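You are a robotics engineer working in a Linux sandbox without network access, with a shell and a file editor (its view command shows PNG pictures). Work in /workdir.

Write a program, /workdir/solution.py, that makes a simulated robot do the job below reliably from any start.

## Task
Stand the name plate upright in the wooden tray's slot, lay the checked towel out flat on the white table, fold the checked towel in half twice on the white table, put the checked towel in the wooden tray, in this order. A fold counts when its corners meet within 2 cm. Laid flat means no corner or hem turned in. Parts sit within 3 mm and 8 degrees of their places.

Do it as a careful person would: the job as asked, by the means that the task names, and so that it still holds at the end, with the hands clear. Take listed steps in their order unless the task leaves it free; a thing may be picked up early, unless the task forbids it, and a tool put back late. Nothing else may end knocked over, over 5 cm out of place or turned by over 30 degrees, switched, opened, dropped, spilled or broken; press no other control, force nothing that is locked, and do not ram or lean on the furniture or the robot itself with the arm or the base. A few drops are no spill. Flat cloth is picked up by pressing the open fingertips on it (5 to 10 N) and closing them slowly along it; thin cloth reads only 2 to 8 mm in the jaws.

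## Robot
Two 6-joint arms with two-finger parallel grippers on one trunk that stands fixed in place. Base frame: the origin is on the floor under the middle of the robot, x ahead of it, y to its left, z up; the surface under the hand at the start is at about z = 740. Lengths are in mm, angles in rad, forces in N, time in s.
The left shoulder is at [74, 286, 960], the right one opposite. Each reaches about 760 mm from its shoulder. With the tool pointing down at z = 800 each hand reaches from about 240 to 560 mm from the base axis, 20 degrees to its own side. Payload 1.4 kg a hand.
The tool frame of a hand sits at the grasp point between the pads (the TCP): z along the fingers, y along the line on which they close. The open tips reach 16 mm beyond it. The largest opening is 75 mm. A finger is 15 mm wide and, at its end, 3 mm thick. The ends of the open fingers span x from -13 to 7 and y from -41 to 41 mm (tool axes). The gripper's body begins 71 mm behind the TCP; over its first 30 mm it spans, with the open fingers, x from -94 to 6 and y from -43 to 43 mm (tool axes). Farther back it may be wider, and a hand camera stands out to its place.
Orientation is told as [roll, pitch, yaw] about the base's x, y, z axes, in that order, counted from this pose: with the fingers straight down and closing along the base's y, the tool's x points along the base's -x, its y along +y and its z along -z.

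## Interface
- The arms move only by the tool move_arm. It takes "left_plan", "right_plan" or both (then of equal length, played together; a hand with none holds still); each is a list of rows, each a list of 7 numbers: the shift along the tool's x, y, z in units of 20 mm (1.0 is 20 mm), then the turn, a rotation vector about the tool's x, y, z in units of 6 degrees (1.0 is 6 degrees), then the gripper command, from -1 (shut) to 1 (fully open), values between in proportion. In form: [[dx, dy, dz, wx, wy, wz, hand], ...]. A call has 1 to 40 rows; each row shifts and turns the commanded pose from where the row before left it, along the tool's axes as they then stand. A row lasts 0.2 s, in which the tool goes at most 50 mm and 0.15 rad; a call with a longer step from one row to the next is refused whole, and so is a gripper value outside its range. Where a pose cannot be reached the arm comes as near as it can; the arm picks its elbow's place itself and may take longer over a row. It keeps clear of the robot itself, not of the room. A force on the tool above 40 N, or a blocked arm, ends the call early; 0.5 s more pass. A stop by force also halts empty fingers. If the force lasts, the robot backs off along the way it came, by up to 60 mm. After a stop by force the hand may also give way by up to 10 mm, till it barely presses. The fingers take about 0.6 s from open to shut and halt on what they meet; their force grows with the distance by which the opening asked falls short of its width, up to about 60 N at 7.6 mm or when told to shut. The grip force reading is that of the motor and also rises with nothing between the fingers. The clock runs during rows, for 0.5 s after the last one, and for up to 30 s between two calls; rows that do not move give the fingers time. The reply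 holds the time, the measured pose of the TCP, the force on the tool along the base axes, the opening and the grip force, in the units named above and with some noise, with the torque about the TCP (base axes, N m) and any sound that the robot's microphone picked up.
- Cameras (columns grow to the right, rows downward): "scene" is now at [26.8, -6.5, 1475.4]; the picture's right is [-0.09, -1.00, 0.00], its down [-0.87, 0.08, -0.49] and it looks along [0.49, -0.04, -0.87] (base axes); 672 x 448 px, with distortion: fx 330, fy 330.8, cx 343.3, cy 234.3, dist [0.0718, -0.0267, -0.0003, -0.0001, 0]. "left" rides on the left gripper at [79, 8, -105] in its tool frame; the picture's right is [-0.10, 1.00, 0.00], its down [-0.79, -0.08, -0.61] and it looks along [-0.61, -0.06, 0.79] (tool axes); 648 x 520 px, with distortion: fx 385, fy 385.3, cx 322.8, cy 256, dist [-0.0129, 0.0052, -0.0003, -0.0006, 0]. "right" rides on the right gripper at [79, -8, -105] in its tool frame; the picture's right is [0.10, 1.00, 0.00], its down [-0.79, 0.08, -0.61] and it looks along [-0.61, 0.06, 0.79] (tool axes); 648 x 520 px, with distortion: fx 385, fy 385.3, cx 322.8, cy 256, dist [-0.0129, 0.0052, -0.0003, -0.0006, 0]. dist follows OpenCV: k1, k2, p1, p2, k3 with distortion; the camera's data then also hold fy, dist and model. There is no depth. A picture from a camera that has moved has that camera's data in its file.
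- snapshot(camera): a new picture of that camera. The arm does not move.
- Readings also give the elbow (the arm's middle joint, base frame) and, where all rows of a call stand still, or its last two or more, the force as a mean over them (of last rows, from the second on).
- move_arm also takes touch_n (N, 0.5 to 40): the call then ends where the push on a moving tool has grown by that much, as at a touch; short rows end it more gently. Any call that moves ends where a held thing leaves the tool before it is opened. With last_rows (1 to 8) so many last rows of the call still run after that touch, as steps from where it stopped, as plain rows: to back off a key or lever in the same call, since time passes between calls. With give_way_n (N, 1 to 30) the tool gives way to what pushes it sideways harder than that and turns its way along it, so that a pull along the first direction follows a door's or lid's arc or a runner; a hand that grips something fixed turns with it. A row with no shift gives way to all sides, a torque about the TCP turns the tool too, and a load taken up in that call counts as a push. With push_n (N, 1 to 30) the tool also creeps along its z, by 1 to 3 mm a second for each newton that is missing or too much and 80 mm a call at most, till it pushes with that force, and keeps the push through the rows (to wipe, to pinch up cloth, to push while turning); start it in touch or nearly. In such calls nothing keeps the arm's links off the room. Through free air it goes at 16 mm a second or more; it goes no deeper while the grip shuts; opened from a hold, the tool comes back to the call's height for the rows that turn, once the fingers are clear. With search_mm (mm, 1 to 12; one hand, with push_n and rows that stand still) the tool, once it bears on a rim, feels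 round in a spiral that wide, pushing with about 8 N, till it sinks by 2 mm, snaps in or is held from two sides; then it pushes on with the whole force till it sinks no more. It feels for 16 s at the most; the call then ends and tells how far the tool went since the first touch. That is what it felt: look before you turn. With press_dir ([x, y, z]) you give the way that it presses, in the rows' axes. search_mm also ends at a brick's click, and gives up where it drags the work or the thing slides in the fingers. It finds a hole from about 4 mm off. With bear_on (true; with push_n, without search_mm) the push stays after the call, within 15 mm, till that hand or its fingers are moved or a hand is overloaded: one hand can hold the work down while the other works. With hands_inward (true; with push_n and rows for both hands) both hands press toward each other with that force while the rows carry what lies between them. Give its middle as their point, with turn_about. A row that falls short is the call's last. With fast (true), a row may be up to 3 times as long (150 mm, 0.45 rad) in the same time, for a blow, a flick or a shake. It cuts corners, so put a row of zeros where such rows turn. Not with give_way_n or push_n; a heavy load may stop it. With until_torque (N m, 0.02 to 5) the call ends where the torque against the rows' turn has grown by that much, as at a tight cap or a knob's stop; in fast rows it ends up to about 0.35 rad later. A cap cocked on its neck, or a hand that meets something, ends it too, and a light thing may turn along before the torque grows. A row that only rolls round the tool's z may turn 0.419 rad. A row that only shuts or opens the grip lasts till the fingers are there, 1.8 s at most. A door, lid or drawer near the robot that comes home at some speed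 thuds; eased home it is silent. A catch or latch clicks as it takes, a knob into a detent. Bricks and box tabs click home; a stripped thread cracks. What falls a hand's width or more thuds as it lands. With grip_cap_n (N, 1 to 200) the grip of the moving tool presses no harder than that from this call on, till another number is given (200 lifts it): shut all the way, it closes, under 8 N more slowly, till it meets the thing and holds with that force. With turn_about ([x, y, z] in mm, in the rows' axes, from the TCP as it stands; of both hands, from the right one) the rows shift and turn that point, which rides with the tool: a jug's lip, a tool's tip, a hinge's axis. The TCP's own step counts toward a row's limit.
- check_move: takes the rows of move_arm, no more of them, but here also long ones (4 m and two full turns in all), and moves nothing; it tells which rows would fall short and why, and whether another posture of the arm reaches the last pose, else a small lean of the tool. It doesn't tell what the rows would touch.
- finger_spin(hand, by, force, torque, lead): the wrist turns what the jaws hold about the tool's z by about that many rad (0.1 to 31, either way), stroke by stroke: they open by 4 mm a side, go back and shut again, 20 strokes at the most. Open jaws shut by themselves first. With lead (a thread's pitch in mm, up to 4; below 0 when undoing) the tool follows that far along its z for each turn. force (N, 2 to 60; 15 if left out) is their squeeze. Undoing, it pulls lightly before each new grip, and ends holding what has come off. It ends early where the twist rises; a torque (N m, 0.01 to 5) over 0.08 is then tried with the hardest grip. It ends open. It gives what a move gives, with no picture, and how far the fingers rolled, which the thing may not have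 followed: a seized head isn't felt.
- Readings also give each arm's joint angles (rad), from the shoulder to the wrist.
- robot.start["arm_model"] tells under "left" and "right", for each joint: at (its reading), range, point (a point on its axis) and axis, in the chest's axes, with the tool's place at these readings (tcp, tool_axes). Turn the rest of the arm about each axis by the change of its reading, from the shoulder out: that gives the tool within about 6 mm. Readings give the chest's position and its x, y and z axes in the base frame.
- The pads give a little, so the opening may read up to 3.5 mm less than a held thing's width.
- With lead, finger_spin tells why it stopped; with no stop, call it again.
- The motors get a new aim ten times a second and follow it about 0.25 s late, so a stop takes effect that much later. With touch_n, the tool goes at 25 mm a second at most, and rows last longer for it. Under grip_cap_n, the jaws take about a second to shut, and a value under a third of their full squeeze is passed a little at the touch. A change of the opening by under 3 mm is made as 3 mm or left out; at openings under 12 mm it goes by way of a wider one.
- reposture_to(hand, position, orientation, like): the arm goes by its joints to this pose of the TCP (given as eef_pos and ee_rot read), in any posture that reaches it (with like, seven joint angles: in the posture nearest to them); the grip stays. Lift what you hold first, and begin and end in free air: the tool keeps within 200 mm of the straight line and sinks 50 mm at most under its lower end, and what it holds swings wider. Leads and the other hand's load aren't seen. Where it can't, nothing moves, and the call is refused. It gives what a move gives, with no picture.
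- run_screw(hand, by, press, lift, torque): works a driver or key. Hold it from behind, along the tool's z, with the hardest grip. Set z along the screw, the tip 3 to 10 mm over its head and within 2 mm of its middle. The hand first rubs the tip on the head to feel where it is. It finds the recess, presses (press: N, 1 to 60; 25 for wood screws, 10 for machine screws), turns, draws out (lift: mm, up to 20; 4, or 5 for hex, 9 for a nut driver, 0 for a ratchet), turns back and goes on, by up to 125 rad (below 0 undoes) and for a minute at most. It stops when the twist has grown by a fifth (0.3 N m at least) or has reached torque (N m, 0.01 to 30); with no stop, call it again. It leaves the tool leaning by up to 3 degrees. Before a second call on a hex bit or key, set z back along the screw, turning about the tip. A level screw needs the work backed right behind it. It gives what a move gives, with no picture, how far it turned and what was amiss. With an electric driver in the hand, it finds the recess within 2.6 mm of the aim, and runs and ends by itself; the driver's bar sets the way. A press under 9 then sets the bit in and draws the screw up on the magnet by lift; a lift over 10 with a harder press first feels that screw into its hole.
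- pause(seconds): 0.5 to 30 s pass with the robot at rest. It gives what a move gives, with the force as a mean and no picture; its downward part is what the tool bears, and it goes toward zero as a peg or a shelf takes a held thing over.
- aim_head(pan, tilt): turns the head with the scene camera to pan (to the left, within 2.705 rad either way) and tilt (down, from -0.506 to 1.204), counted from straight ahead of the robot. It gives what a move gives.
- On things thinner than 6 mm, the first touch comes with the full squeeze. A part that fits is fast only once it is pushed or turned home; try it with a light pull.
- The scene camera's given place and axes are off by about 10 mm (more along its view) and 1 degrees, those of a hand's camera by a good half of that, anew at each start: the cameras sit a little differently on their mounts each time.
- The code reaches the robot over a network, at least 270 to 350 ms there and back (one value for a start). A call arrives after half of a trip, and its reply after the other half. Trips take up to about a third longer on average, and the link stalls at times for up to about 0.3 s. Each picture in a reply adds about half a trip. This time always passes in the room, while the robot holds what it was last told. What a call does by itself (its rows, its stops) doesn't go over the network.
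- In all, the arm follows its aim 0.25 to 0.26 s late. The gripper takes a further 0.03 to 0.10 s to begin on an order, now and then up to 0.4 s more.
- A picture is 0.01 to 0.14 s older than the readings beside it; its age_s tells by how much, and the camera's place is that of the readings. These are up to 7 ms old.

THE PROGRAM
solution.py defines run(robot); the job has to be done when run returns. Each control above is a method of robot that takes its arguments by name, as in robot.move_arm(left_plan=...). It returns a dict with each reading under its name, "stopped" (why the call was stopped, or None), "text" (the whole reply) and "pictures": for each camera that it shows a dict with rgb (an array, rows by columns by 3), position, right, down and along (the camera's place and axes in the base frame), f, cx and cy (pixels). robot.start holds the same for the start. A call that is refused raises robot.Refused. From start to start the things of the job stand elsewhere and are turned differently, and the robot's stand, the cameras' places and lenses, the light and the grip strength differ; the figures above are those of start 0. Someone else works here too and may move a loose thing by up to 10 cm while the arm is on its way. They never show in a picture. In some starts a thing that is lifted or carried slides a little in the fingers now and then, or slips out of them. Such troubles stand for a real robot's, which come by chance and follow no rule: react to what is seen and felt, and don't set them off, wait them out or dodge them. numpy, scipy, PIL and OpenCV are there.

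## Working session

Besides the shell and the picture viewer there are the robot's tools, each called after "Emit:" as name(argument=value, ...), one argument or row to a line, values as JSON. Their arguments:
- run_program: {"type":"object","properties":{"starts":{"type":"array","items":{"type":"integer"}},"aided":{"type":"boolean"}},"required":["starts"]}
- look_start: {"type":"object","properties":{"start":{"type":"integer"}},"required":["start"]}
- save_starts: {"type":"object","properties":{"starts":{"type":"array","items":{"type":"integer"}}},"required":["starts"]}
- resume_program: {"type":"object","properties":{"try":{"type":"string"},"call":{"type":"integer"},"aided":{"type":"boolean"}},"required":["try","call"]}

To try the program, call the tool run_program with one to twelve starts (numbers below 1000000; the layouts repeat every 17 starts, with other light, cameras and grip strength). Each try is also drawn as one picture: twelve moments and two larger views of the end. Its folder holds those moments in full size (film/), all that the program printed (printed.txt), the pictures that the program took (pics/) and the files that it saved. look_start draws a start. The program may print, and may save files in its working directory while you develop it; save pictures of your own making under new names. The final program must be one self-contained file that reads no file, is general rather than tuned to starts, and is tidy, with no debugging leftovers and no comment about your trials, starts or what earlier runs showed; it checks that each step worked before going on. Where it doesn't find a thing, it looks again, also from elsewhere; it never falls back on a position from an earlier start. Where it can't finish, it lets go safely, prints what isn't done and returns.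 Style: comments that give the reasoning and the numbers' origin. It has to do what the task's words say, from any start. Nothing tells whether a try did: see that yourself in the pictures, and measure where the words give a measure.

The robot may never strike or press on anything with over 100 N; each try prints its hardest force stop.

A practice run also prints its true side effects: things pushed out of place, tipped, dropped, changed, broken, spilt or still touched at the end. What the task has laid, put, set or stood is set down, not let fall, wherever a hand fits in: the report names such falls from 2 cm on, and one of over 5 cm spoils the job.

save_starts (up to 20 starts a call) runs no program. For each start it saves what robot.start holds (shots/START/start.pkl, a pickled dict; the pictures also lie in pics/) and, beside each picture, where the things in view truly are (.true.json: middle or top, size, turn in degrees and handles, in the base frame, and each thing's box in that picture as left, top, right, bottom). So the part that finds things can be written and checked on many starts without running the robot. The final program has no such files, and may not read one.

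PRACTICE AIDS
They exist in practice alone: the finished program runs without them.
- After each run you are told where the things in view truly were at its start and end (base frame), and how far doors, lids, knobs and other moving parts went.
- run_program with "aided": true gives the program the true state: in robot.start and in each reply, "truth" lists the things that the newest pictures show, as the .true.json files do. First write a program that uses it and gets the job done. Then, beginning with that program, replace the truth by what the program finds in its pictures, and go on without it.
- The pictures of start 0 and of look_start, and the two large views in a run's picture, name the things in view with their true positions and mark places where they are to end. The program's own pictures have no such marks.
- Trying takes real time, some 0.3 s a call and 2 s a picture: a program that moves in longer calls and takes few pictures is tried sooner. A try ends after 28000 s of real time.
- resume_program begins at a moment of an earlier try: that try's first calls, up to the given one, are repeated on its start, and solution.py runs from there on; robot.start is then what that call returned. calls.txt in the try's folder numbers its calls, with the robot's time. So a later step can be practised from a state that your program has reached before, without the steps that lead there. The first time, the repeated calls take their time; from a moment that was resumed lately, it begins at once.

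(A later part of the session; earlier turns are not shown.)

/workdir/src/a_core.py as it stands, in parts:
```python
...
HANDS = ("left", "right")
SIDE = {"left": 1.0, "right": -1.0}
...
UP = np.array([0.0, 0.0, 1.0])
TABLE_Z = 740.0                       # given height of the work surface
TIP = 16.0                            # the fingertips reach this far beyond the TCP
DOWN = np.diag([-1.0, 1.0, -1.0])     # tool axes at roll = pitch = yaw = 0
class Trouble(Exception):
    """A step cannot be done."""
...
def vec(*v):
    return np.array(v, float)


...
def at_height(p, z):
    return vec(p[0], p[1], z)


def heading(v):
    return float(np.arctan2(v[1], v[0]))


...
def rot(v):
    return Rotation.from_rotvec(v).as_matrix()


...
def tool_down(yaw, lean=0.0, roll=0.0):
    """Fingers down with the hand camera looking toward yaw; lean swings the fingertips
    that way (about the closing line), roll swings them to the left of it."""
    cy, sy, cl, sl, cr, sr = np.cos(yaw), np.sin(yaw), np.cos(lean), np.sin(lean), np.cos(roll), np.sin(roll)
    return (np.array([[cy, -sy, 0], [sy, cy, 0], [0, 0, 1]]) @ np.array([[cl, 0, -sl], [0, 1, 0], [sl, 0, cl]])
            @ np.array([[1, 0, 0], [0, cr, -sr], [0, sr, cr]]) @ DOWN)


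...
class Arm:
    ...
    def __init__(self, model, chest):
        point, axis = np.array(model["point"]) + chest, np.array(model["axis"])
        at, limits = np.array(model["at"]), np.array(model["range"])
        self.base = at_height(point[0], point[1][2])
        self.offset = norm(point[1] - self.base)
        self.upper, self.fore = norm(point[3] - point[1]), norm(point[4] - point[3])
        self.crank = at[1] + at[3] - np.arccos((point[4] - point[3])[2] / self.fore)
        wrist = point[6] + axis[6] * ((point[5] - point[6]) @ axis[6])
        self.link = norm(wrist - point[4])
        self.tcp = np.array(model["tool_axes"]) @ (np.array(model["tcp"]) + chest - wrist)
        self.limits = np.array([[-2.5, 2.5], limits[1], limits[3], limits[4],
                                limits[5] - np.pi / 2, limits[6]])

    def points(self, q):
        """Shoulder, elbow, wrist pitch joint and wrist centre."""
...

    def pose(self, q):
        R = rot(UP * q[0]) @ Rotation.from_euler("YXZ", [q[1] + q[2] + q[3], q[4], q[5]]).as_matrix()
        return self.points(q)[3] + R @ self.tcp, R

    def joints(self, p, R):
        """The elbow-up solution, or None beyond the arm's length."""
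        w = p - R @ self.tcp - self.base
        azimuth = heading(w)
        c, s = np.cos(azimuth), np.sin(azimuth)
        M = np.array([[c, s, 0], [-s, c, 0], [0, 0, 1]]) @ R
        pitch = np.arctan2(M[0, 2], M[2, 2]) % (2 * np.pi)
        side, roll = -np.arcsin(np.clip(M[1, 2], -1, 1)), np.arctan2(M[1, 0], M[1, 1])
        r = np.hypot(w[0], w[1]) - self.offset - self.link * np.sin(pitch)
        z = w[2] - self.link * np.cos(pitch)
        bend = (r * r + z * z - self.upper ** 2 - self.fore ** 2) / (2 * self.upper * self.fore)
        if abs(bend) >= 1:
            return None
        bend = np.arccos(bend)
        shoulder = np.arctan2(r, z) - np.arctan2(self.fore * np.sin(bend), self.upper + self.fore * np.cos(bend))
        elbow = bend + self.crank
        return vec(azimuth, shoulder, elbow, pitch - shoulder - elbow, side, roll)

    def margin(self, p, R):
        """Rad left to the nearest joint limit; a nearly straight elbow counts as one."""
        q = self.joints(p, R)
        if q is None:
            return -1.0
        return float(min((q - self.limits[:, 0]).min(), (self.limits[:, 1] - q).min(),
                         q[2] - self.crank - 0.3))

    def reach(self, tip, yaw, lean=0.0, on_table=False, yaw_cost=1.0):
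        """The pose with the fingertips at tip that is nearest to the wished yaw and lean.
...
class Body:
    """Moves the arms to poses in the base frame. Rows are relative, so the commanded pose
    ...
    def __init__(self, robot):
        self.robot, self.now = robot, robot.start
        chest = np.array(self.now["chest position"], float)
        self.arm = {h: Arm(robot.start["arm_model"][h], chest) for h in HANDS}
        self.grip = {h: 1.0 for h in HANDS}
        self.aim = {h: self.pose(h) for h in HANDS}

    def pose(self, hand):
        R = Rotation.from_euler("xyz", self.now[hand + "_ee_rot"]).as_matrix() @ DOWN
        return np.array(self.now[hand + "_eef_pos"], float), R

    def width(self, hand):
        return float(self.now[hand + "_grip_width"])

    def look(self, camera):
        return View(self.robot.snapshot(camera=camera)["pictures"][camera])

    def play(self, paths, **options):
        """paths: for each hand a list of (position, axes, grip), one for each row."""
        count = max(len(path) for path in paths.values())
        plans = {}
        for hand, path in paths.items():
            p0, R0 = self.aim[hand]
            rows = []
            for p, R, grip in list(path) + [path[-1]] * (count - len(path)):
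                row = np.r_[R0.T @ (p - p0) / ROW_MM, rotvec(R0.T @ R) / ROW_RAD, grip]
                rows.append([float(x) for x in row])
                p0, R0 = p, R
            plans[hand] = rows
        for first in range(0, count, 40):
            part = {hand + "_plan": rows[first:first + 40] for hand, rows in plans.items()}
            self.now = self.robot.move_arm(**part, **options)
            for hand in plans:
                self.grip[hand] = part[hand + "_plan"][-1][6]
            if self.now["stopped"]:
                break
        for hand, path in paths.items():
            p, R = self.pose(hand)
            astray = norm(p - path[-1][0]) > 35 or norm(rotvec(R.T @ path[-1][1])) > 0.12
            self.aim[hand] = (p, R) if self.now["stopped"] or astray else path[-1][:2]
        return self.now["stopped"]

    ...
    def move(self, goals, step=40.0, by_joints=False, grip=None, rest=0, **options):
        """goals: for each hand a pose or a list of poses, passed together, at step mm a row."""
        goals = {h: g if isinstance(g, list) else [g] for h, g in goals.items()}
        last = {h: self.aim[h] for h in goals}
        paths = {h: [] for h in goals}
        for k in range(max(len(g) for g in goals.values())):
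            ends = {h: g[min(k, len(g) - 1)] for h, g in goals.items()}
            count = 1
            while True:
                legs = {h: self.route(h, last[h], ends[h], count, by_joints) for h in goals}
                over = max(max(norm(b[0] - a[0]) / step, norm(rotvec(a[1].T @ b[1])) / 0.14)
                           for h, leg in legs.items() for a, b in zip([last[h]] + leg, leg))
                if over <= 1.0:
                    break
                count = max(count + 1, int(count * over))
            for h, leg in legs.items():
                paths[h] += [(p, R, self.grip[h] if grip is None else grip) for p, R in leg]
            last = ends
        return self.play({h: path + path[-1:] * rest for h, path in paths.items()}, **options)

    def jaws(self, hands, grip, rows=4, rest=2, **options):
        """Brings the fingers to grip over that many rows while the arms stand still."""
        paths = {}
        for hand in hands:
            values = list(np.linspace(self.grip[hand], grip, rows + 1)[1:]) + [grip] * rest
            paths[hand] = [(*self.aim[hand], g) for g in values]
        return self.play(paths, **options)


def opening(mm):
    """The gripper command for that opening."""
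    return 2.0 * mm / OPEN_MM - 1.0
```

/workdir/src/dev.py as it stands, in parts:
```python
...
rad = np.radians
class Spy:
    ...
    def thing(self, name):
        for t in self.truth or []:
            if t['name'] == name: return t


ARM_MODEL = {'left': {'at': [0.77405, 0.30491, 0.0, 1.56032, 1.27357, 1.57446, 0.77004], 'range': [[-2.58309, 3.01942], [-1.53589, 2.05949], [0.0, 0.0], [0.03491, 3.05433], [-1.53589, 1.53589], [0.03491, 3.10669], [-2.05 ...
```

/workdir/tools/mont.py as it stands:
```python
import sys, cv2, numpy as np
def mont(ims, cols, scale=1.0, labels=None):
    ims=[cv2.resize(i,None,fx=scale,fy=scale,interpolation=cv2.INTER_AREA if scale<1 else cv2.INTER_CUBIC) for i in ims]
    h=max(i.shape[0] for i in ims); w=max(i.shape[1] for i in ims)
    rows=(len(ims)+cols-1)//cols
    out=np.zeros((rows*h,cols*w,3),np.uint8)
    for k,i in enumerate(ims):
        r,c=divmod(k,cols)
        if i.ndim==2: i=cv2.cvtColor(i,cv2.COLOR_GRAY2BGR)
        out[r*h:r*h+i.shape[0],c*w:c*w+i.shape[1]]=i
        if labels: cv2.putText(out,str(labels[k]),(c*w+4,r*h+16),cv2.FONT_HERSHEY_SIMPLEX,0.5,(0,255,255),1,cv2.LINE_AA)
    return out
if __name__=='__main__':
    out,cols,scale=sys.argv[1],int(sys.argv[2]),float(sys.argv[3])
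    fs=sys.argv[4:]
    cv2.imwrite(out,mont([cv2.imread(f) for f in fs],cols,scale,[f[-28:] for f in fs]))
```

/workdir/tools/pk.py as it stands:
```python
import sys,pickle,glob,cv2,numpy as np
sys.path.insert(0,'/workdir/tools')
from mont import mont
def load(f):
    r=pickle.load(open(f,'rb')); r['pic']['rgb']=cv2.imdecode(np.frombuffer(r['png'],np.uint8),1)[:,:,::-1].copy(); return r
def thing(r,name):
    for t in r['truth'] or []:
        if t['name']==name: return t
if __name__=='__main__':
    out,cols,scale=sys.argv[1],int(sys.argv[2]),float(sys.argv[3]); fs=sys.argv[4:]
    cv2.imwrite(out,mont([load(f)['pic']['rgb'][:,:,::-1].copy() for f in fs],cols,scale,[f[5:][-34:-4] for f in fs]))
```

View /workdir/tmp/a.png

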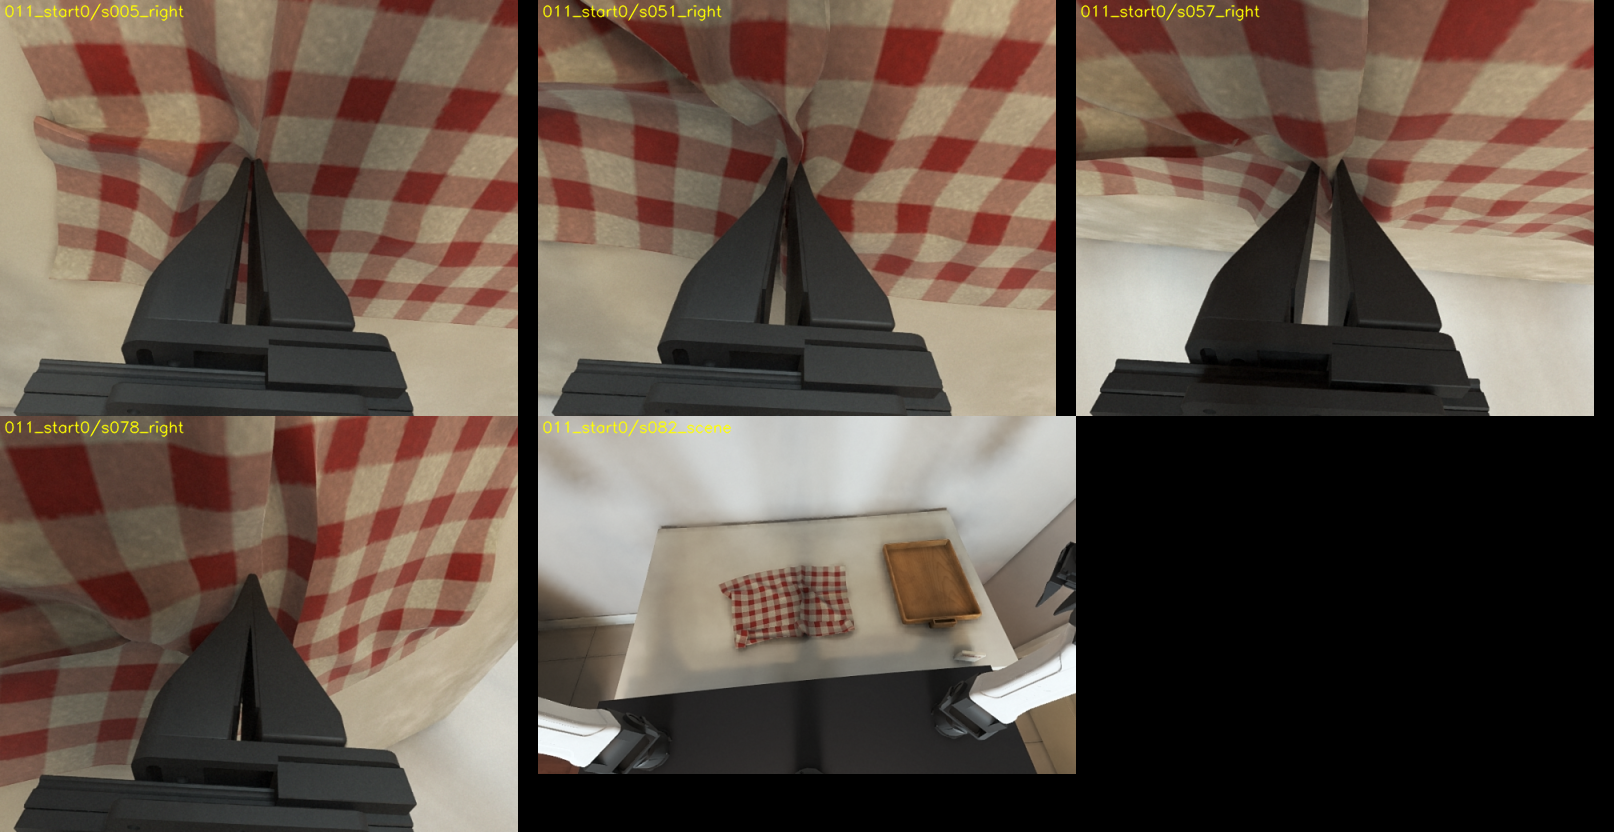

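```bash
cd /workdir
time python tools/reg.py; python tools/pk.py tmp/a.png 3 1.0 runs/010_start{0,5,7}/s012_right.pkl runs/010_start{0,5,11}/s007_left.pkl
```

```text
0 left [-9.2 -5.3 14.1] [ -1.3 -15.5   1.3  15. ]
0 right [-20.5  10.   18.1] [ -1.5  16.5   1.6 -17.2]
1 left [-1.2 -6.2  6.4] [-0.3 -3.2  0.3  3.1]
1 right [-5.2  2.3 15.8] [ 0.1 -0.8 -0.1  0.8]
2 left [-16.8  -1.5   7.1] [ -1.4 -15.9   1.3  15.3]
2 right [ 1.2 -1.8 -9.3] [-0.1  1.   0.1 -1. ]
[-3.7  0.2  6.8] [ 9.1  6.3 13.5]
scene [0.1 0.3 0.3] [ -4.1 -10.4  -9.5] [-0.2  0.3  0.   0.6 -1.4 -0.8 -0.2 -0.1  0.1 -0.6  1.9  0.9  0.1  0.3  0.2 -0.3 -0.9 -0.8]
left [-1.2 -3.5 12.6] [ 0.1  0.6 -0.  -0.6]
/s002_left [430.8 154.5 803.6] [ 0.   0.4 -0.1] rot base [-2.3 -0.6  5. ] tool [ 2.3 -0.6 -5. ] dp [-2.2 -1.1  1.1] rms 0.21
/s004_left [432.2 153.1 801.9] [ -0.4   0.3 -44. ] rot base [-1.7 -0.2  5.3] tool [ 1.1 -1.3 -5.3] dp [-4.8 -0.9  1.3] rms 0.27
/s006_left [431.6 153.1 798. ] [ -0.7   0.1 -88.9] rot base [-1.1  0.2  5.4] tool [ 0.2 -1.2 -5.4] dp [-6.2  0.7  1.5] rms 0.30
/s008_left [431.4 151.8 799.7] [ 0.3  0.4 44.9] rot base [-2.3 -0.1  4.9] tool [ 1.7  1.5 -4.8] dp [-0.3 -1.1  3.2] rms 0.19
/s010_left [431.3 151.1 799. ] [ 0.8  0.1 79.9] rot base [-2.6  0.1  4.9] tool [ 0.4  2.6 -4.9] dp [0.6 1.4 3.4] rms 0.21
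/s012_left [426.7 151.9 798.2] [ -0.3 -19.2   0.9] rot base [-3.5 -0.6  4.2] tool [ 1.9 -0.6 -5.1] dp [-4.3 -0.7  2.4] rms 0.25
/s014_left [450.2 -44.6 803. ] [ -0.2 -14.1 -44.3] rot base [-1.9  1.2  4.4] tool [ 1.1 -0.5 -4.8] dp [-4.5  1.1 -0.1] rms 0.23
/s016_left [447.9 -46.2 795.6] [  0.3 -19.2   0.2] rot base [-2.9  0.6  4.3] tool [ 1.3  0.6 -5. ] dp [-2.4  1.1 -0.8] rms 0.22
/s018_left [361.6 100.2 799.5] [ -0.1   0.4 -29.4] rot base [-1.8 -0.   4.8] tool [ 1.6 -0.9 -4.8] dp [-4.7 -2.5  0.3] rms 0.25
/s020_left [496.4 103.7 799.5] [ -0.3 -14.6 -19.8] rot base [-3.1  0.9  4. ] tool [ 2.1 -0.2 -4.7] dp [-4.1 -1.3  1.8] rms 0.24
/s022_left [432.2 151.7 768. ] [0.2 0.3 0.1] rot base [-2.2 -0.7  4.8] tool [ 2.2 -0.7 -4.8] dp [-2.2 -2.2  1.2] rms 0.26
/s024_left [431.2 151.7 866.3] [0.3 0.6 0.2] rot base [-2.1 -0.4  4.9] tool [ 2.1 -0.4 -4.9] dp [-2.4 -2.4  1.3] rms 0.15
right [-8.6  4.5  5.6] [-0.1  1.2  0.1 -1.3]
s027_right [430.8 -89.7 805.5] [-0.2 -0.6  0.3] rot base [-2.2 -0.4  3.4] tool [ 2.2 -0.4 -3.4] dp [ 0.  -2.2  1. ] rms 0.20
s029_right [432.1 -91.7 804.7] [-0.4 -0.5 44.3] rot base [-2.6 -0.9  3.4] tool [ 2.5  1.2 -3.4] dp [ 2.4 -2.3  1.8] rms 0.22
s031_right [431.  -92.9 801.8] [-0.3  0.2 89.5] rot base [-2.3 -1.6  3.4] tool [ 1.7  2.3 -3.4] dp [ 3.4 -0.8  2. ] rms 0.24
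s033_right [431.  -89.2 801.1] [  0.   -0.4 -44.1] rot base [-1.5 -0.2  3.7] tool [ 0.9 -1.2 -3.7] dp [-2.5 -0.8  0.4] rms 0.19
s035_right [430.9 -89.2 801.9] [  0.2  -0.3 -79.7] rot base [-1.4 -0.7  3.6] tool [-0.4 -1.5 -3.6] dp [-3.6 -0.   0.1] rms 0.20
s037_right [425.5 -91.7 800.2] [ -0.2 -19.8  -0.1] rot base [-3.1 -0.6  2.4] tool [ 2.1 -0.6 -3.3] dp [-1.3 -3.1  1.6] rms 0.23
s039_right [448.9 103.8 803.8] [ -0.7 -26.4  44.6] rot base [-3.3 -1.5  2.7] tool [ 1.9  1.2 -3.9] dp [ 0.6 -4.9 -1.3] rms 0.23
s041_right [445.1 109.8 803.1] [  0.  -30.7   0.1] rot base [-3.9 -0.6  2. ] tool [ 2.3 -0.6 -3.7] dp [-1.4 -3.7 -1.6] rms 0.24
s043_right [361.7 -41.7 800.3] [-0.6 -0.3 29.9] rot base [-2.5 -1.1  3.5] tool [ 2.7  0.2 -3.5] dp [ 1.4 -1.7  0.1] rms 0.21
s045_right [496.2 -41.2 802.8] [ -0.1 -15.3  20.3] rot base [-3.  -0.8  3. ] tool [ 2.2  0.3 -3.7] dp [-1.4 -1.1  0.9] rms 0.23
s047_right [431.2 -89.7 770.3] [-0.4 -0.2  0.3] rot base [-2.3 -0.6  3.6] tool [ 2.3 -0.6 -3.6] dp [-0.3 -1.6  0.4] rms 0.23
s049_right [429.9 -91.1 869. ] [-0.5  0.   0.2] rot base [-2.4 -0.7  3.5] tool [ 2.5 -0.8 -3.5] dp [-1.  -0.8  0.4] rms 0.15
real	0m11.643s
user	0m21.736s
sys	0m0.275s
```

View /workdir/tmp/a.png

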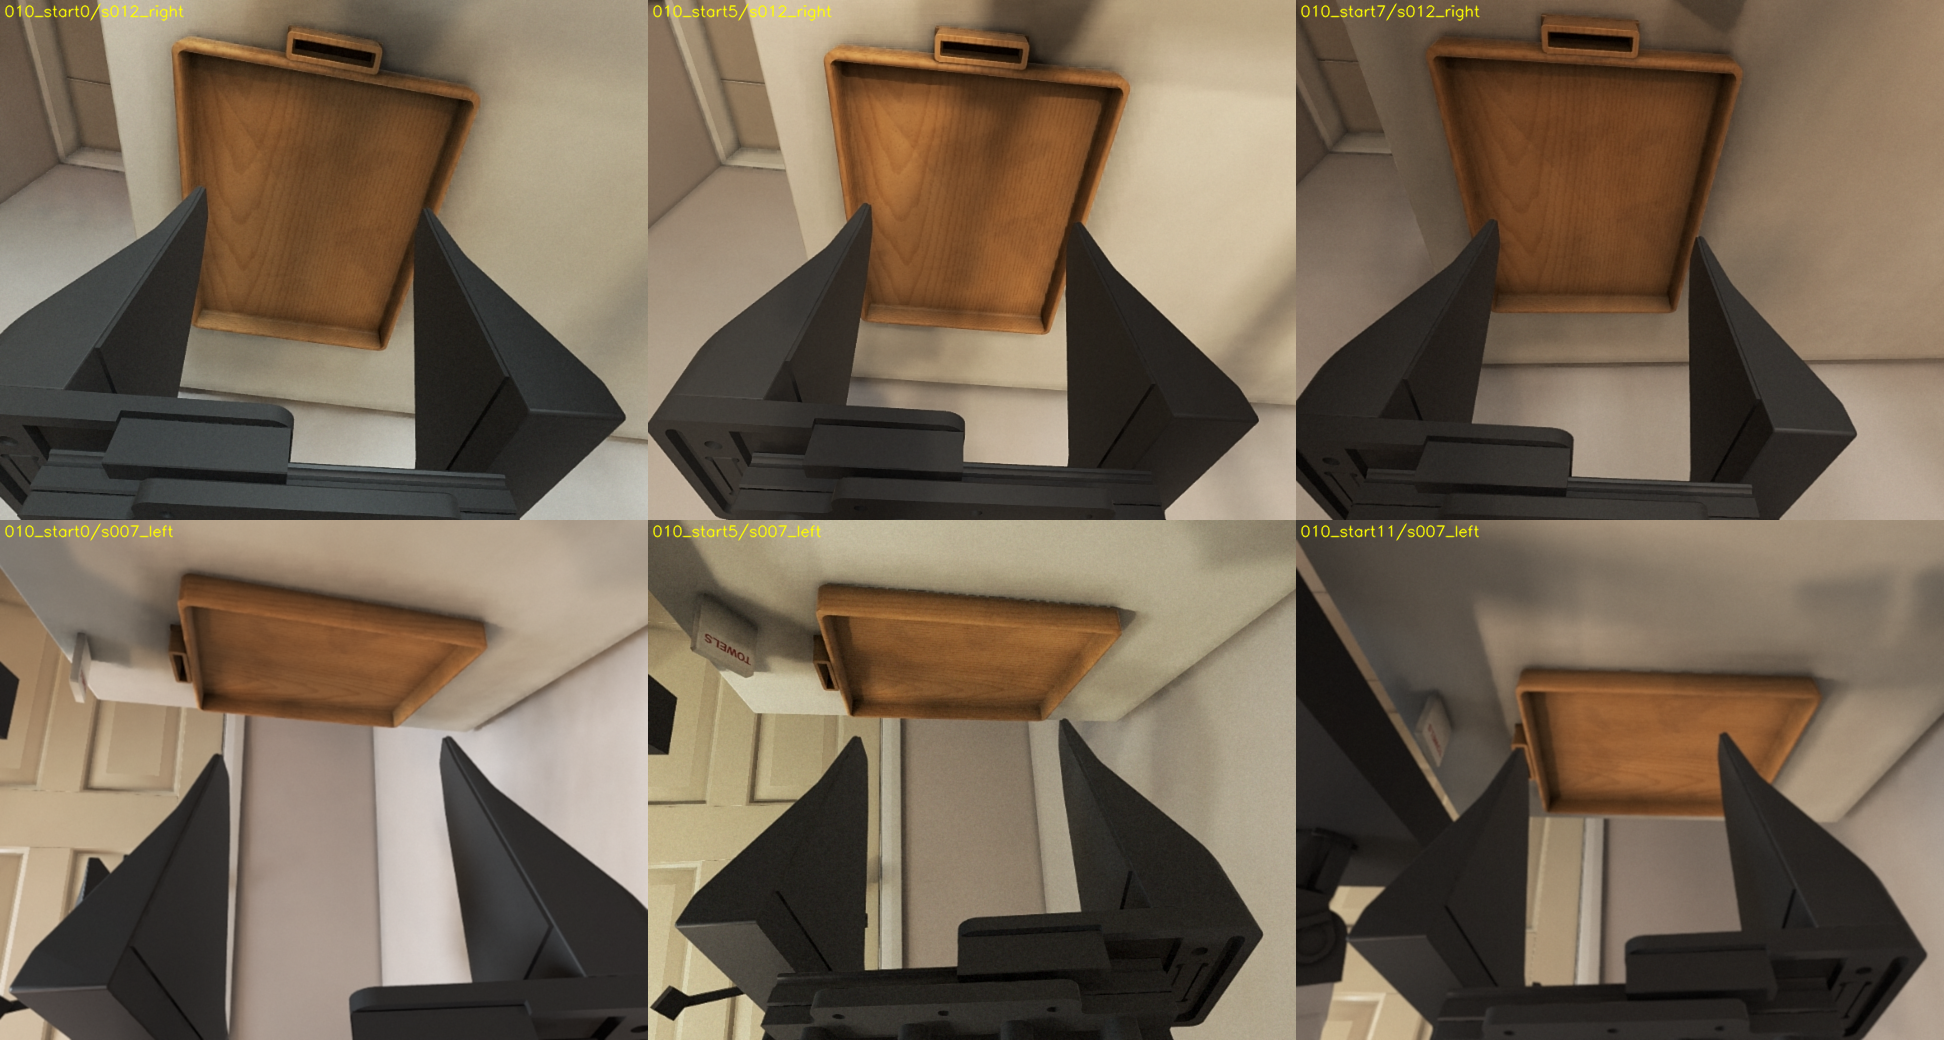

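```bash
cd /workdir && python - <<'E'
s=open('src/a_core.py').read()
s=s.replace('''    def pose(self, q):
        R = rot(UP * q[0]) @ Rotation.from_euler("YXZ", [q[1] + q[2] + q[3], q[4], q[5]]).as_matrix()
        return self.points(q)[3] + R @ self.tcp, R

    def joints(self, p, R):
        """The elbow-up solution, or None beyond the arm's length."""
        w = p - R @ self.tcp - self.base
        azimuth = heading(w)
        c, s = np.cos(azimuth), np.sin(azimuth)
        M = np.array([[c, s, 0], [-s, c, 0], [0, 0, 1]]) @ R
        pitch = np.arctan2(M[0, 2], M[2, 2]) % (2 * np.pi)
        side, roll = -np.arcsin(np.clip(M[1, 2], -1, 1)), np.arctan2(M[1, 0], M[1, 1])
        r = np.hypot''','''    def pose(self, q):
        R = self.axes(q[0], q[1] + q[2] + q[3], q[4], q[5])
        return self.points(q)[3] + R @ self.tcp, R

    @staticmethod
    def axes(azimuth, pitch, side, roll):
        return rot(UP * azimuth) @ Rotation.from_euler("YXZ", [pitch, side, roll]).as_matrix()

    def angles(self, p, R):
        """The inverse of axes."""
        azimuth = heading(p - R @ self.tcp - self.base)
        c, s = np.cos(azimuth), np.sin(azimuth)
        M = np.array([[c, s, 0], [-s, c, 0], [0, 0, 1]]) @ R
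        return vec(azimuth, np.arctan2(M[0, 2], M[2, 2]) % (2 * np.pi),
                   -np.arcsin(np.clip(M[1, 2], -1, 1)), np.arctan2(M[1, 0], M[1, 1]))

    def true(self, p, R, error=None):
        """Where the hand is when it reads (p, R). The error is a shift and an offset in each of
        the three wrist joints; these turn the hand about the TCP."""
        error = self.error if error is None else error
        return p + error[:3], self.axes(*(self.angles(p, R) + np.r_[0, error[3:]]))

    def read(self, p, R):
        return self.true(p, R, -self.error)

    def joints(self, p, R):
        """The elbow-up solution, or None beyond the arm's length."""
        w = p - R @ self.tcp - self.base
        azimuth, pitch, side, roll = self.angles(p, R)
        r = np.hypot''')
s=s.replace('''                                limits[5] - np.pi / 2, limits[6]])
''','''                                limits[5] - np.pi / 2, limits[6]])
        self.error = np.zeros(6)
''')
s=s.replace('''        q = self.joints(p, R)
        if q is None:
            return -1.0''','''        q = self.joints(*self.read(p, R))
        if q is None:
            return -1.0''')
s=s.replace('''        self.aim = {h: self.pose(h) for h in HANDS}

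    def pose(self, hand):
        R = Rotation.from_euler("xyz", self.now[hand + "_ee_rot"]).as_matrix() @ DOWN
        return np.array(self.now[hand + "_eef_pos"], float), R
''','''        self.told = {h: self.reading(h) for h in HANDS}

    def reading(self, hand):
        R = Rotation.from_euler("xyz", self.now[hand + "_ee_rot"]).as_matrix() @ DOWN
        return np.array(self.now[hand + "_eef_pos"], float), R

    def pose(self, hand):
        return self.arm[hand].true(*self.reading(hand))

    def aim(self, hand):
        return self.arm[hand].true(*self.told[hand])

    def tip(self, hand):
        p, R = self.pose(hand)
        return p + TIP * R[:, 2]
''')
s=s.replace('''        plans = {}
        for hand, path in paths.items():
            p0, R0 = self.aim[hand]
''','''        paths = {h: [(*self.arm[h].read(p, R), grip) for p, R, grip in path] for h, path in paths.items()}
        plans = {}
        for hand, path in paths.items():
            p0, R0 = self.told[hand]
''')
s=s.replace('''            p, R = self.pose(hand)
            astray''','''            p, R = self.reading(hand)
            astray''')
s=s.replace('self.aim[hand] = (p, R) if','self.told[hand] = (p, R) if')
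s=s.replace('last = {h: self.aim[h] for h in goals}','last = {h: self.aim(h) for h in goals}')
s=s.replace('(*self.aim[hand], g)','(*self.aim(hand), g)')
open('src/a_core.py','w').write(s)
E
cat > expc.py <<'E'

class X:
    def __init__(s,robot):
        s.robot=Spy(robot)
        if 'arm_model' not in robot.start: robot.start['arm_model']=ARM_MODEL
        if 'left_eef_pos' not in robot.start: 
            r=robot.pause(seconds=0.5); robot.start.update(r)
        s.b=Body(s.robot)
        s.b.arm['left'].error=np.r_[-1,1,0,rad([-0.3,1.8,-4.9])]
        s.b.arm['right'].error=np.r_[1,-1,0,rad([-0.3,2.1,-3.5])]
        for h in HANDS: s.b.grip[h]=-1.0 if s.b.width(h)<10 else opening(s.b.width(h))
    def P(s,h,tip,yaw,lean=0,**k):
        r=s.b.arm[h].reach(np.array(tip,float),rad(yaw),rad(lean),**k)
        if r is None: raise Trouble('no reach %s %s'%(h,tip))
        return r
    def tw(s,snap=True,tag=''):
        if snap: s.b.look('scene')
        t=s.robot.thing('checked towel'); print('   towel',tag,t and (t['own_corners'],t['lies_open'],t['top_z']),[s.b.tip(h) for h in HANDS],[s.b.width(h) for h in HANDS])
        return np.array(t['own_corners'])
    def park(s,hs=HANDS):
        s.b.move({h:(vec(250,SIDE[h]*520,980),tool_down(SIDE[h]*rad(45))) for h in hs},by_joints=True)
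    def tip(s,h): return s.b.tip(h)
    def pinch(s,t,op=28,press=14,look=False,rows=5,up=25):
        b=s.b
        for k in range(3):
            ps={h:s.P(h,at_height(v[0],TABLE_Z),v[1],v[2] if len(v)>2 else 0,on_table=True) for h,v in t.items()}
            for h,(p,R) in ps.items(): print('pinch',h,p,np.degrees(Rotation.from_matrix(R@DOWN).as_euler('xyz')))
            b.move({h:(p+UP*50,R) for h,(p,R) in ps.items()},by_joints=True,grip=opening(op))
            b.move({h:[(p+UP*12,R),(p-UP*press,R)] for h,(p,R) in ps.items()},step=9,rest=1)
            if look:
                for h in t: b.look(h)
            if b.jaws(list(t),-1,rows=rows,rest=2): b.jaws(list(t),-1,rows=2,rest=2)
            b.move({h:(p+UP*up,R) for h,(p,R) in ps.items()},step=14)
            if look:
                for h in t: b.look(h)
            t={h:v for h,v in t.items() if b.width(h)<0.6}
            if not t: return
            press+=5
        raise Trouble('pinch')
    def release(s,hs,op=30,up=60,off=None):
        b=s.b
        b.jaws(hs,opening(op),rows=3,rest=1)
        b.move({h:(b.aim(h)[0]+UP*up+(off[h] if off else 0),b.aim(h)[1]) for h in hs},step=15)
    def seq(s,l,**k): return s.b.move({h:[q[h] for q in l] for h in l[0]},**k)
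E
cat > exp.py <<'E'
def run(robot):
    x=X(robot); b=x.b; x.robot.v=False
    x.robot.aim_head(pan=0.0,tilt=1.05)
    c=x.tw()
    x.pinch({'left':((512,240),45),'right':((508,-138),-45)},look=True)
    def two(xx,z,lean,w=365,yaw=45):
        return {'left':x.P('left',(xx,50+w/2,z),yaw,lean),'right':x.P('right',(xx,50-w/2,z),-yaw,lean)}
    x.seq([two(480,850,0),two(400,1000,0),two(330,1090,0)],step=30,rest=3)
    x.tw()
    for q in [two(270,1090,0),two(290,1030,0),two(380,950,0),two(460,870,0),two(520,800,0),two(560,765,0),two(580,750,0)]:
        b.move(q,step=25); x.tw(False)
    x.tw()
    x.release(HANDS)
    for h in HANDS: b.look(h)
    x.park(); x.tw()
E
cat src/a_core.py src/dev.py expc.py exp.py > solution.py
```

```text
(no output)
```

Emit:
resume_program(
  try="runs/008_start0",
  call=48,
  aided=true,
)

```text
start 0: the program ran to its end; ended at 170 s after 40 calls; force stops 0; side effects: none; picture: runs/012_start0/film.png
truly, at the start (base frame, mm): name plate middle [210.0, -448.0, 768.0], turned -102.0 degrees; checked towel middle [447.0, 238.0, 759.0], its own corners [[408.0, 245.0, 741.0], [339.0, 164.0, 770.0], [445.0, 144.0, 741.0], [608.0, 287.0, 741.0]], 30% lying open; white table top [480.0, -55.0, 740.0], turned -90.0 degrees; linen tray top [470.0, -420.0, 746.0], turned -90.0 degrees; wooden tray middle [461.0, -420.0, 755.0], turned -90.0 degrees
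truly, at the end (base frame, mm): name plate middle [210.0, -448.0, 768.0], turned -102.0 degrees; checked towel middle [379.0, -108.0, 751.0], its own corners [[350.0, -129.0, 756.0], [602.0, -136.0, 744.0], [405.0, -189.0, 741.0], [270.0, 76.0, 741.0]], 38% lying open; white table top [480.0, -55.0, 740.0], turned -90.0 degrees; linen tray top [470.0, -420.0, 746.0], turned -90.0 degrees; wooden tray middle [461.0, -420.0, 755.0], turned -90.0 degrees
   towel  ([[323.0, -134.0, 754.0], [526.0, -156.0, 754.0], [509.0, 247.0, 741.0], [305.0, 197.0, 767.0]], 0.75, 768.0) [array([247.2, 519.3, 968.5]), array([ 247.6, -522.7,  967.5])] [30.0, 30.0]
pinch left [512. 240. 756.] [ 0.  0. 45.]
pinch right [ 508. -138.  756.] [  0.   0. -45.]
pinch left [512. 240. 756.] [ 0.  0. 45.]
pinch right [ 508. -138.  756.] [  0.   0. -45.]
pinch left [512. 240. 756.] [ 0.  0. 45.]
   towel  ([[360.0, -237.0, 752.0], [418.0, -146.0, 974.0], [546.0, 62.0, 741.0], [350.0, 96.0, 764.0]], 0.35, 1002.0) [array([407.4, 234.4, 989.3]), array([ 406.8, -134.7,  993.4])] [0.0, 1.5]
   towel  ([[262.0, -162.0, 825.0], [269.0, -137.0, 1057.0], [364.0, -206.0, 741.0], [284.0, 78.0, 741.0]], 0.28, 1094.0) [array([ 272.5,  231.8, 1089.4]), array([ 267.6, -134.2, 1088.3])] [0.0, 1.5]
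   towel  ([[295.0, -112.0, 775.0], [294.0, -140.0, 1005.0], [345.0, -205.0, 741.0], [285.0, 79.0, 741.0]], 0.25, 1039.0) [array([ 289.3,  232. , 1030.1]), array([ 288.3, -132.6, 1031.5])] [0.0, 1.5]
   towel  ([[304.0, -129.0, 752.0], [385.0, -141.0, 927.0], [345.0, -205.0, 741.0], [285.0, 79.0, 741.0]], 0.27, 961.0) [array([379.2, 230.9, 952. ]), array([ 379.3, -131.6,  951.8])] [0.0, 1.5]
   towel  ([[304.0, -129.0, 754.0], [460.0, -136.0, 845.0], [345.0, -204.0, 741.0], [285.0, 79.0, 741.0]], 0.31, 881.0) [array([455.9, 231.4, 871.7]), array([ 458.2, -130.4,  872.3])] [0.0, 1.5]
   towel  ([[320.0, -127.0, 753.0], [527.0, -131.0, 778.0], [369.0, -197.0, 741.0], [283.0, 82.0, 742.0]], 0.34, 812.0) [array([518.2, 231.3, 802.7]), array([ 519.1, -129.4,  802.8])] [0.0, 1.5]
   towel  ([[334.0, -128.0, 756.0], [568.0, -131.0, 744.0], [387.0, -193.0, 741.0], [277.0, 82.0, 741.0]], 0.36, 791.0) [array([558.2, 234.8, 766.6]), array([ 557.2, -129.8,  767.6])] [0.0, 1.5]
   towel  ([[350.0, -129.0, 757.0], [595.0, -144.0, 749.0], [405.0, -189.0, 741.0], [270.0, 76.0, 741.0]], 0.37, 790.0) [array([578.3, 233.2, 745.4]), array([ 579.9, -130.9,  754.3])] [0.0, 1.5]
   towel  ([[350.0, -129.0, 757.0], [595.0, -144.0, 749.0], [405.0, -189.0, 741.0], [270.0, 76.0, 741.0]], 0.37, 790.0) [array([578.3, 233.2, 745.4]), array([ 579.9, -130.9,  754.3])] [0.0, 1.5]
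   towel  ([[350.0, -129.0, 756.0], [602.0, -136.0, 744.0], [405.0, -189.0, 741.0], [270.0, 76.0, 741.0]], 0.38, 788.0) [array([253.4, 520.6, 963.5]), array([ 253. , -519.9,  963.6])] [30.0, 30.4]
```

```bash
cd /workdir && python tools/pk.py tmp/a.png 4 0.7 runs/012_start0/s0[012]*.pkl; cat runs/012_start0/calls.txt | tail -42 | head -26
```

```text
47 103.4 s snapshot
48 106.8 s move_arm
49 108.2 s aim_head
50 108.5 s snapshot
51 112.8 s move_arm
52 115.4 s move_arm
53 115.8 s snapshot
54 116.3 s snapshot
55 119.7 s move_arm
56 121.2 s move_arm
57 121.5 s snapshot
58 122.0 s snapshot
59 123.8 s move_arm
60 126.6 s move_arm
61 127.0 s snapshot
62 127.5 s snapshot
63 130.9 s move_arm
64 132.6 s move_arm
65 132.9 s snapshot
66 133.4 s snapshot
67 134.7 s move_arm
68 137.5 s move_arm
69 137.9 s snapshot
70 140.8 s move_arm
71 142.6 s move_arm
72 142.9 s snapshot
```

View /workdir/tmp/a.png

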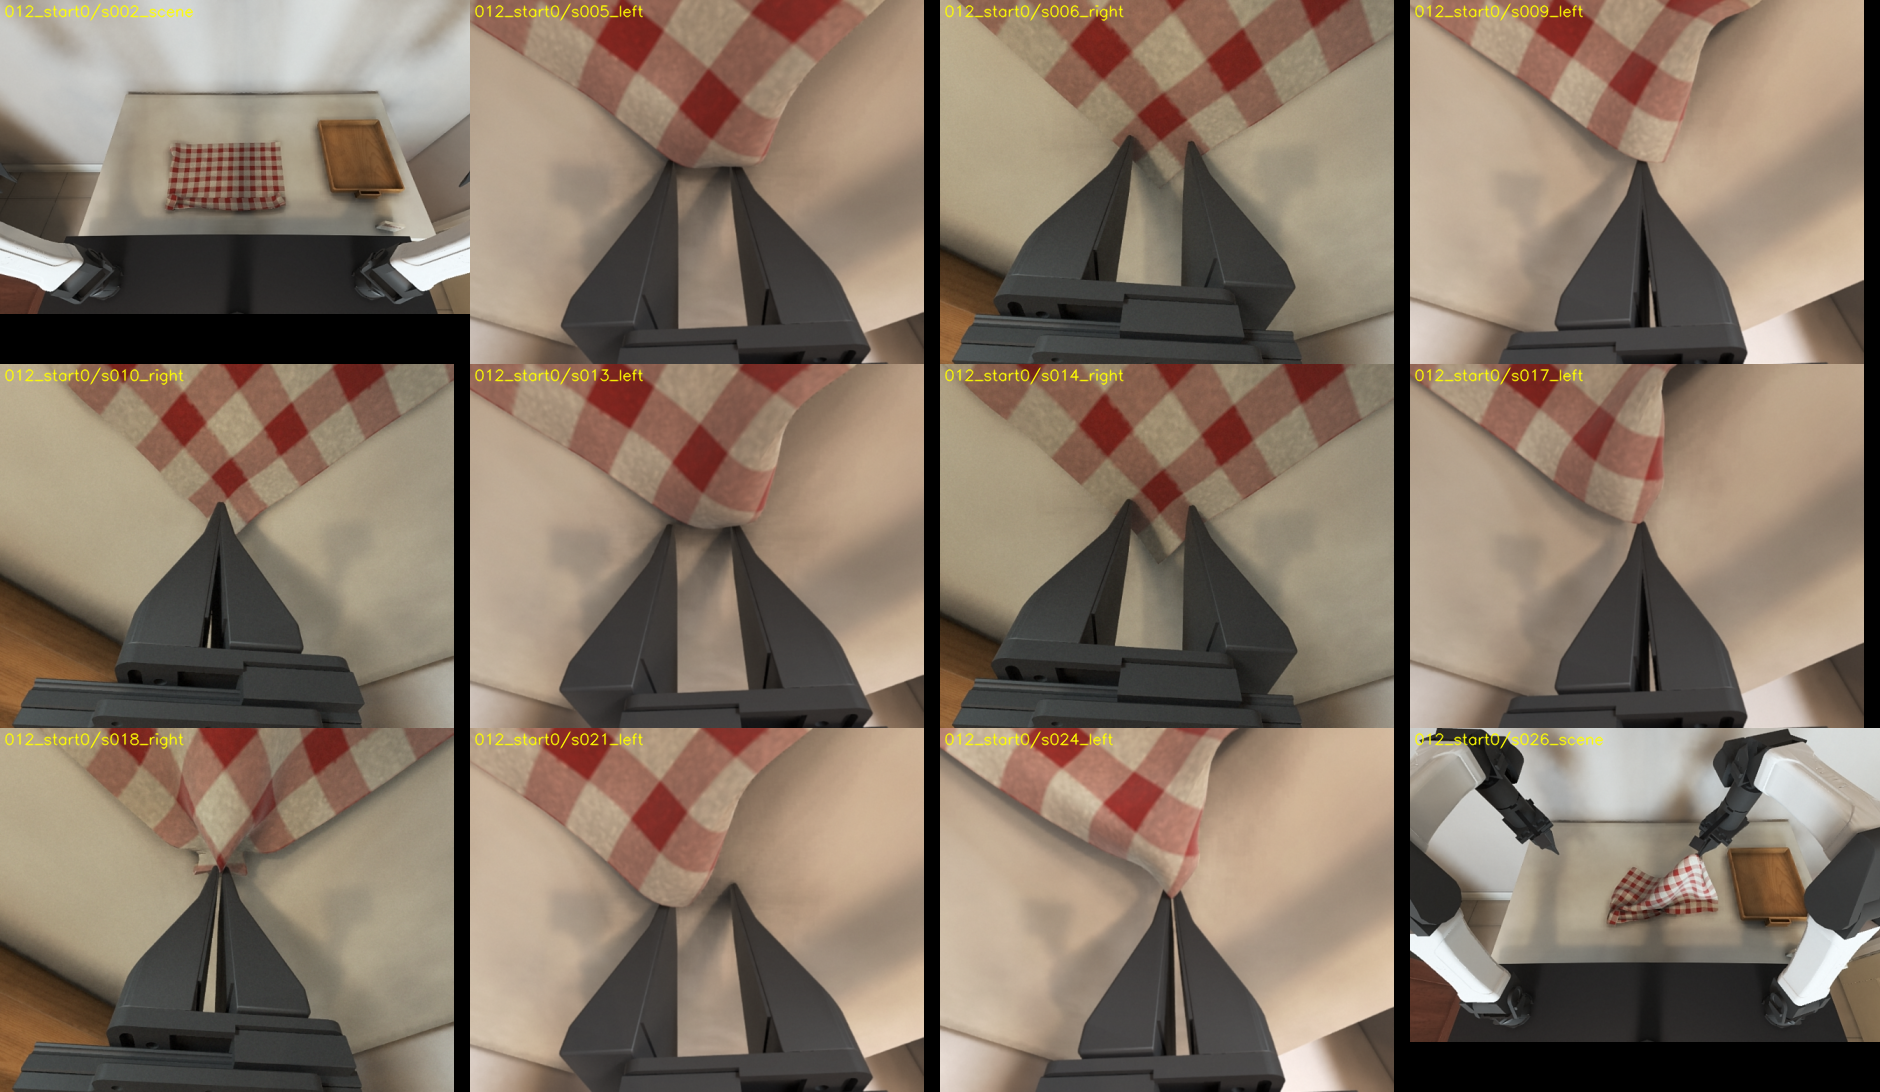

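```bash
cd /workdir && cat > exp.py <<'E'
def run(robot):
    x=X(robot); b=x.b; x.robot.v=False
    def trial(h,px,py,press,op,rows,yaw=0,lean=0,pic=False,roll=0):
        R=tool_down(rad(yaw),rad(lean),rad(roll)); p=vec(px,py,TABLE_Z)-TIP*R[:,2]
        b.move({h:(p+UP*20,R)},by_joints=True,grip=opening(op))
        b.move({h:[(p+UP*8,R),(p-UP*press,R)]},step=9,rest=2)
        f0=b.now[h+'_wrist_force']; t0=x.tip(h)
        b.jaws([h],-1,rows=rows,rest=2)
        w=b.width(h); f1=b.now[h+'_wrist_force']
        print(h,px,py,'press',press,'op',op,'rows',rows,'yaw',yaw,'| w %.1f'%w,'F',np.array(f0),np.array(f1),t0,x.tip(h), b.now['stopped'])
        if w>0.5:
            b.look(h); b.jaws([h],opening(op),rows=4,rest=1)
        b.move({h:(p+UP*20,R)},step=20)
        return w>0.5
    def series(h,px,py,op,rows,yaw):
        for press in (5,10,15,20,28):
            if trial(h,px,py,press,op,rows,yaw): break
    h='right'
    b.move({h:x.P(h,(420,-50,850),0)},by_joints=True)
    series(h,502,-132,28,5,-45)
    series(h,400,-110,28,5,0)
    series(h,505,-30,28,5,80)
    series(h,400,0,28,14,80)
    x.park([h]); h='left'
    b.move({h:x.P(h,(420,150,850),0)},by_joints=True)
    series(h,510,70,40,5,-80)
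    series(h,400,100,20,5,0)
    series(h,515,160,28,5,0)
    series(h,400,200,40,5,45)
    x.park(); x.tw()
E
cat src/a_core.py src/dev.py expc.py exp.py > solution.py
```

```text
(no output)
```

Emit:
resume_program(
  try="runs/008_start0",
  call=48,
  aided=true,
)

```text
start 0: the program ran to its end; ended at 380 s after 115 calls; force stops 0; side effects: none; picture: runs/013_start0/film.png
truly, at the start (base frame, mm): name plate middle [210.0, -448.0, 768.0], turned -102.0 degrees; checked towel middle [447.0, 238.0, 759.0], its own corners [[408.0, 245.0, 741.0], [339.0, 164.0, 770.0], [445.0, 144.0, 741.0], [608.0, 287.0, 741.0]], 30% lying open; white table top [480.0, -55.0, 740.0], turned -90.0 degrees; linen tray top [470.0, -420.0, 746.0], turned -90.0 degrees; wooden tray middle [461.0, -420.0, 755.0], turned -90.0 degrees
truly, at the end (base frame, mm): name plate middle [210.0, -448.0, 768.0], turned -102.0 degrees; checked towel middle [413.0, 53.0, 743.0], its own corners [[373.0, -144.0, 755.0], [573.0, -137.0, 753.0], [520.0, 272.0, 741.0], [335.0, 184.0, 765.0]], 73% lying open; white table top [480.0, -55.0, 740.0], turned -90.0 degrees; linen tray top [470.0, -420.0, 746.0], turned -90.0 degrees; wooden tray middle [461.0, -420.0, 755.0], turned -90.0 degrees
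 op 28 rows 5 yaw 80 | w 0.0 F [ 1.6  1.4 -0.9] [ 0.9 -0.1 -0.4] [485.5 -47.3 761.1] [484.  -48.4 760.2] None
right 505 -30 press 10 op 28 rows 5 yaw 80 | w 0.0 F [0.9 0.3 0. ] [ 1.5  1.  -0.3] [486.8 -45.4 761.7] [486.  -46.1 758.7] None
right 505 -30 press 15 op 28 rows 5 yaw 80 | w 0.0 F [-0.5 -0.4  0.4] [0.2 0.  0.1] [487.4 -45.3 761.8] [487.5 -44.6 761. ] None
right 505 -30 press 20 op 28 rows 5 yaw 80 | w 0.0 F [-2.6 -0.9 -0.3] [ 0.7  0.7 -0.8] [487.8 -44.5 758.4] [487.4 -43.5 756.8] None
right 505 -30 press 28 op 28 rows 5 yaw 80 | w 0.0 F [-0.9 -0.2 -0.2] [1.  0.3 0.1] [488.6 -42.9 759.1] [486.6 -44.  754.1] None
right 400 0 press 5 op 28 rows 14 yaw 80 | w 0.0 F [-0.8  0.3  4.7] [0.8 0.7 3.7] [388.5   2.5 742.1] [390.1   1.2 742.1] None
right 400 0 press 10 op 28 rows 14 yaw 80 | w 1.9 F [1.2 0.3 5.3] [0.5 2.  5.6] [389.4   1.5 741.9] [390.4   1.5 741.7] None
left 510 70 press 5 op 40 rows 5 yaw -80 | w 2.3 F [ 0.9 -0.4  2.4] [-1.5  1.2  1.9] [514.5  72.6 744.2] [514.1  73.5 744.1] None
left 400 100 press 5 op 20 rows 5 yaw 0 | w 0.0 F [ 0.3 -0.3  4. ] [-0.6 -0.1  1.9] [404.3  99.8 741.5] [404.1 100.3 741.5] None
left 400 100 press 10 op 20 rows 5 yaw 0 | w 0.0 F [ 0.  -0.2  5.3] [-1.5 -0.1  3.6] [404.4  99.6 741.5] [404.2  99.1 741.4] None
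left 400 100 press 15 op 20 rows 5 yaw 0 | w 0.0 F [-1.6  0.5  5.9] [ 0.4 -1.1  7.5] [403.8 100.6 741.3] [403.9 101.1 740.9] None
left 400 100 press 20 op 20 rows 5 yaw 0 | w 0.8 F [-0.6  1.1  8.9] [0.5 0.8 9.6] [404.1 100.7 741. ] [404.3 101.1 741. ] None
left 515 160 press 5 op 28 rows 5 yaw 0 | w 0.0 F [ 0.5 -1.   2.3] [-2.3  0.3  1.6] [518.2 161.1 742.1] [518.4 161.3 742.2] None
left 515 160 press 10 op 28 rows 5 yaw 0 | w 0.0 F [-2.2  1.2  3.2] [-2.   0.3  2.9] [519.3 161.6 741.9] [519.6 162.1 741.9] None
left 515 160 press 15 op 28 rows 5 yaw 0 | w 0.0 F [-1.7  1.5  5.2] [ 2.2 -0.5  5.8] [519.2 162.2 741.4] [519.3 162.2 741.5] None
left 515 160 press 20 op 28 rows 5 yaw 0 | w 0.0 F [-4.5  1.1  7.6] [ 2.1 -1.3  6.9] [518.8 162.2 740.9] [519.2 161.9 741.3] None
left 515 160 press 28 op 28 rows 5 yaw 0 | w 0.0 F [-0.9  1.2  9.1] [0.9 0.5 8.9] [519.7 161.6 741. ] [521.9 160.9 741. ] None
left 400 200 press 5 op 40 rows 5 yaw 45 | w 1.1 F [-0.4  0.6  2.3] [-0.5 -0.5  2. ] [401.6 199.4 740.6] [401.1 199.3 740.6] None
   towel  ([[373.0, -144.0, 755.0], [573.0, -137.0, 753.0], [520.0, 272.0, 741.0], [335.0, 184.0, 765.0]], 0.73, 769.0) [array([251.3, 518.6, 961.1]), array([ 247.3, -518.8,  962.9])] [40.3, 27.7]
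```

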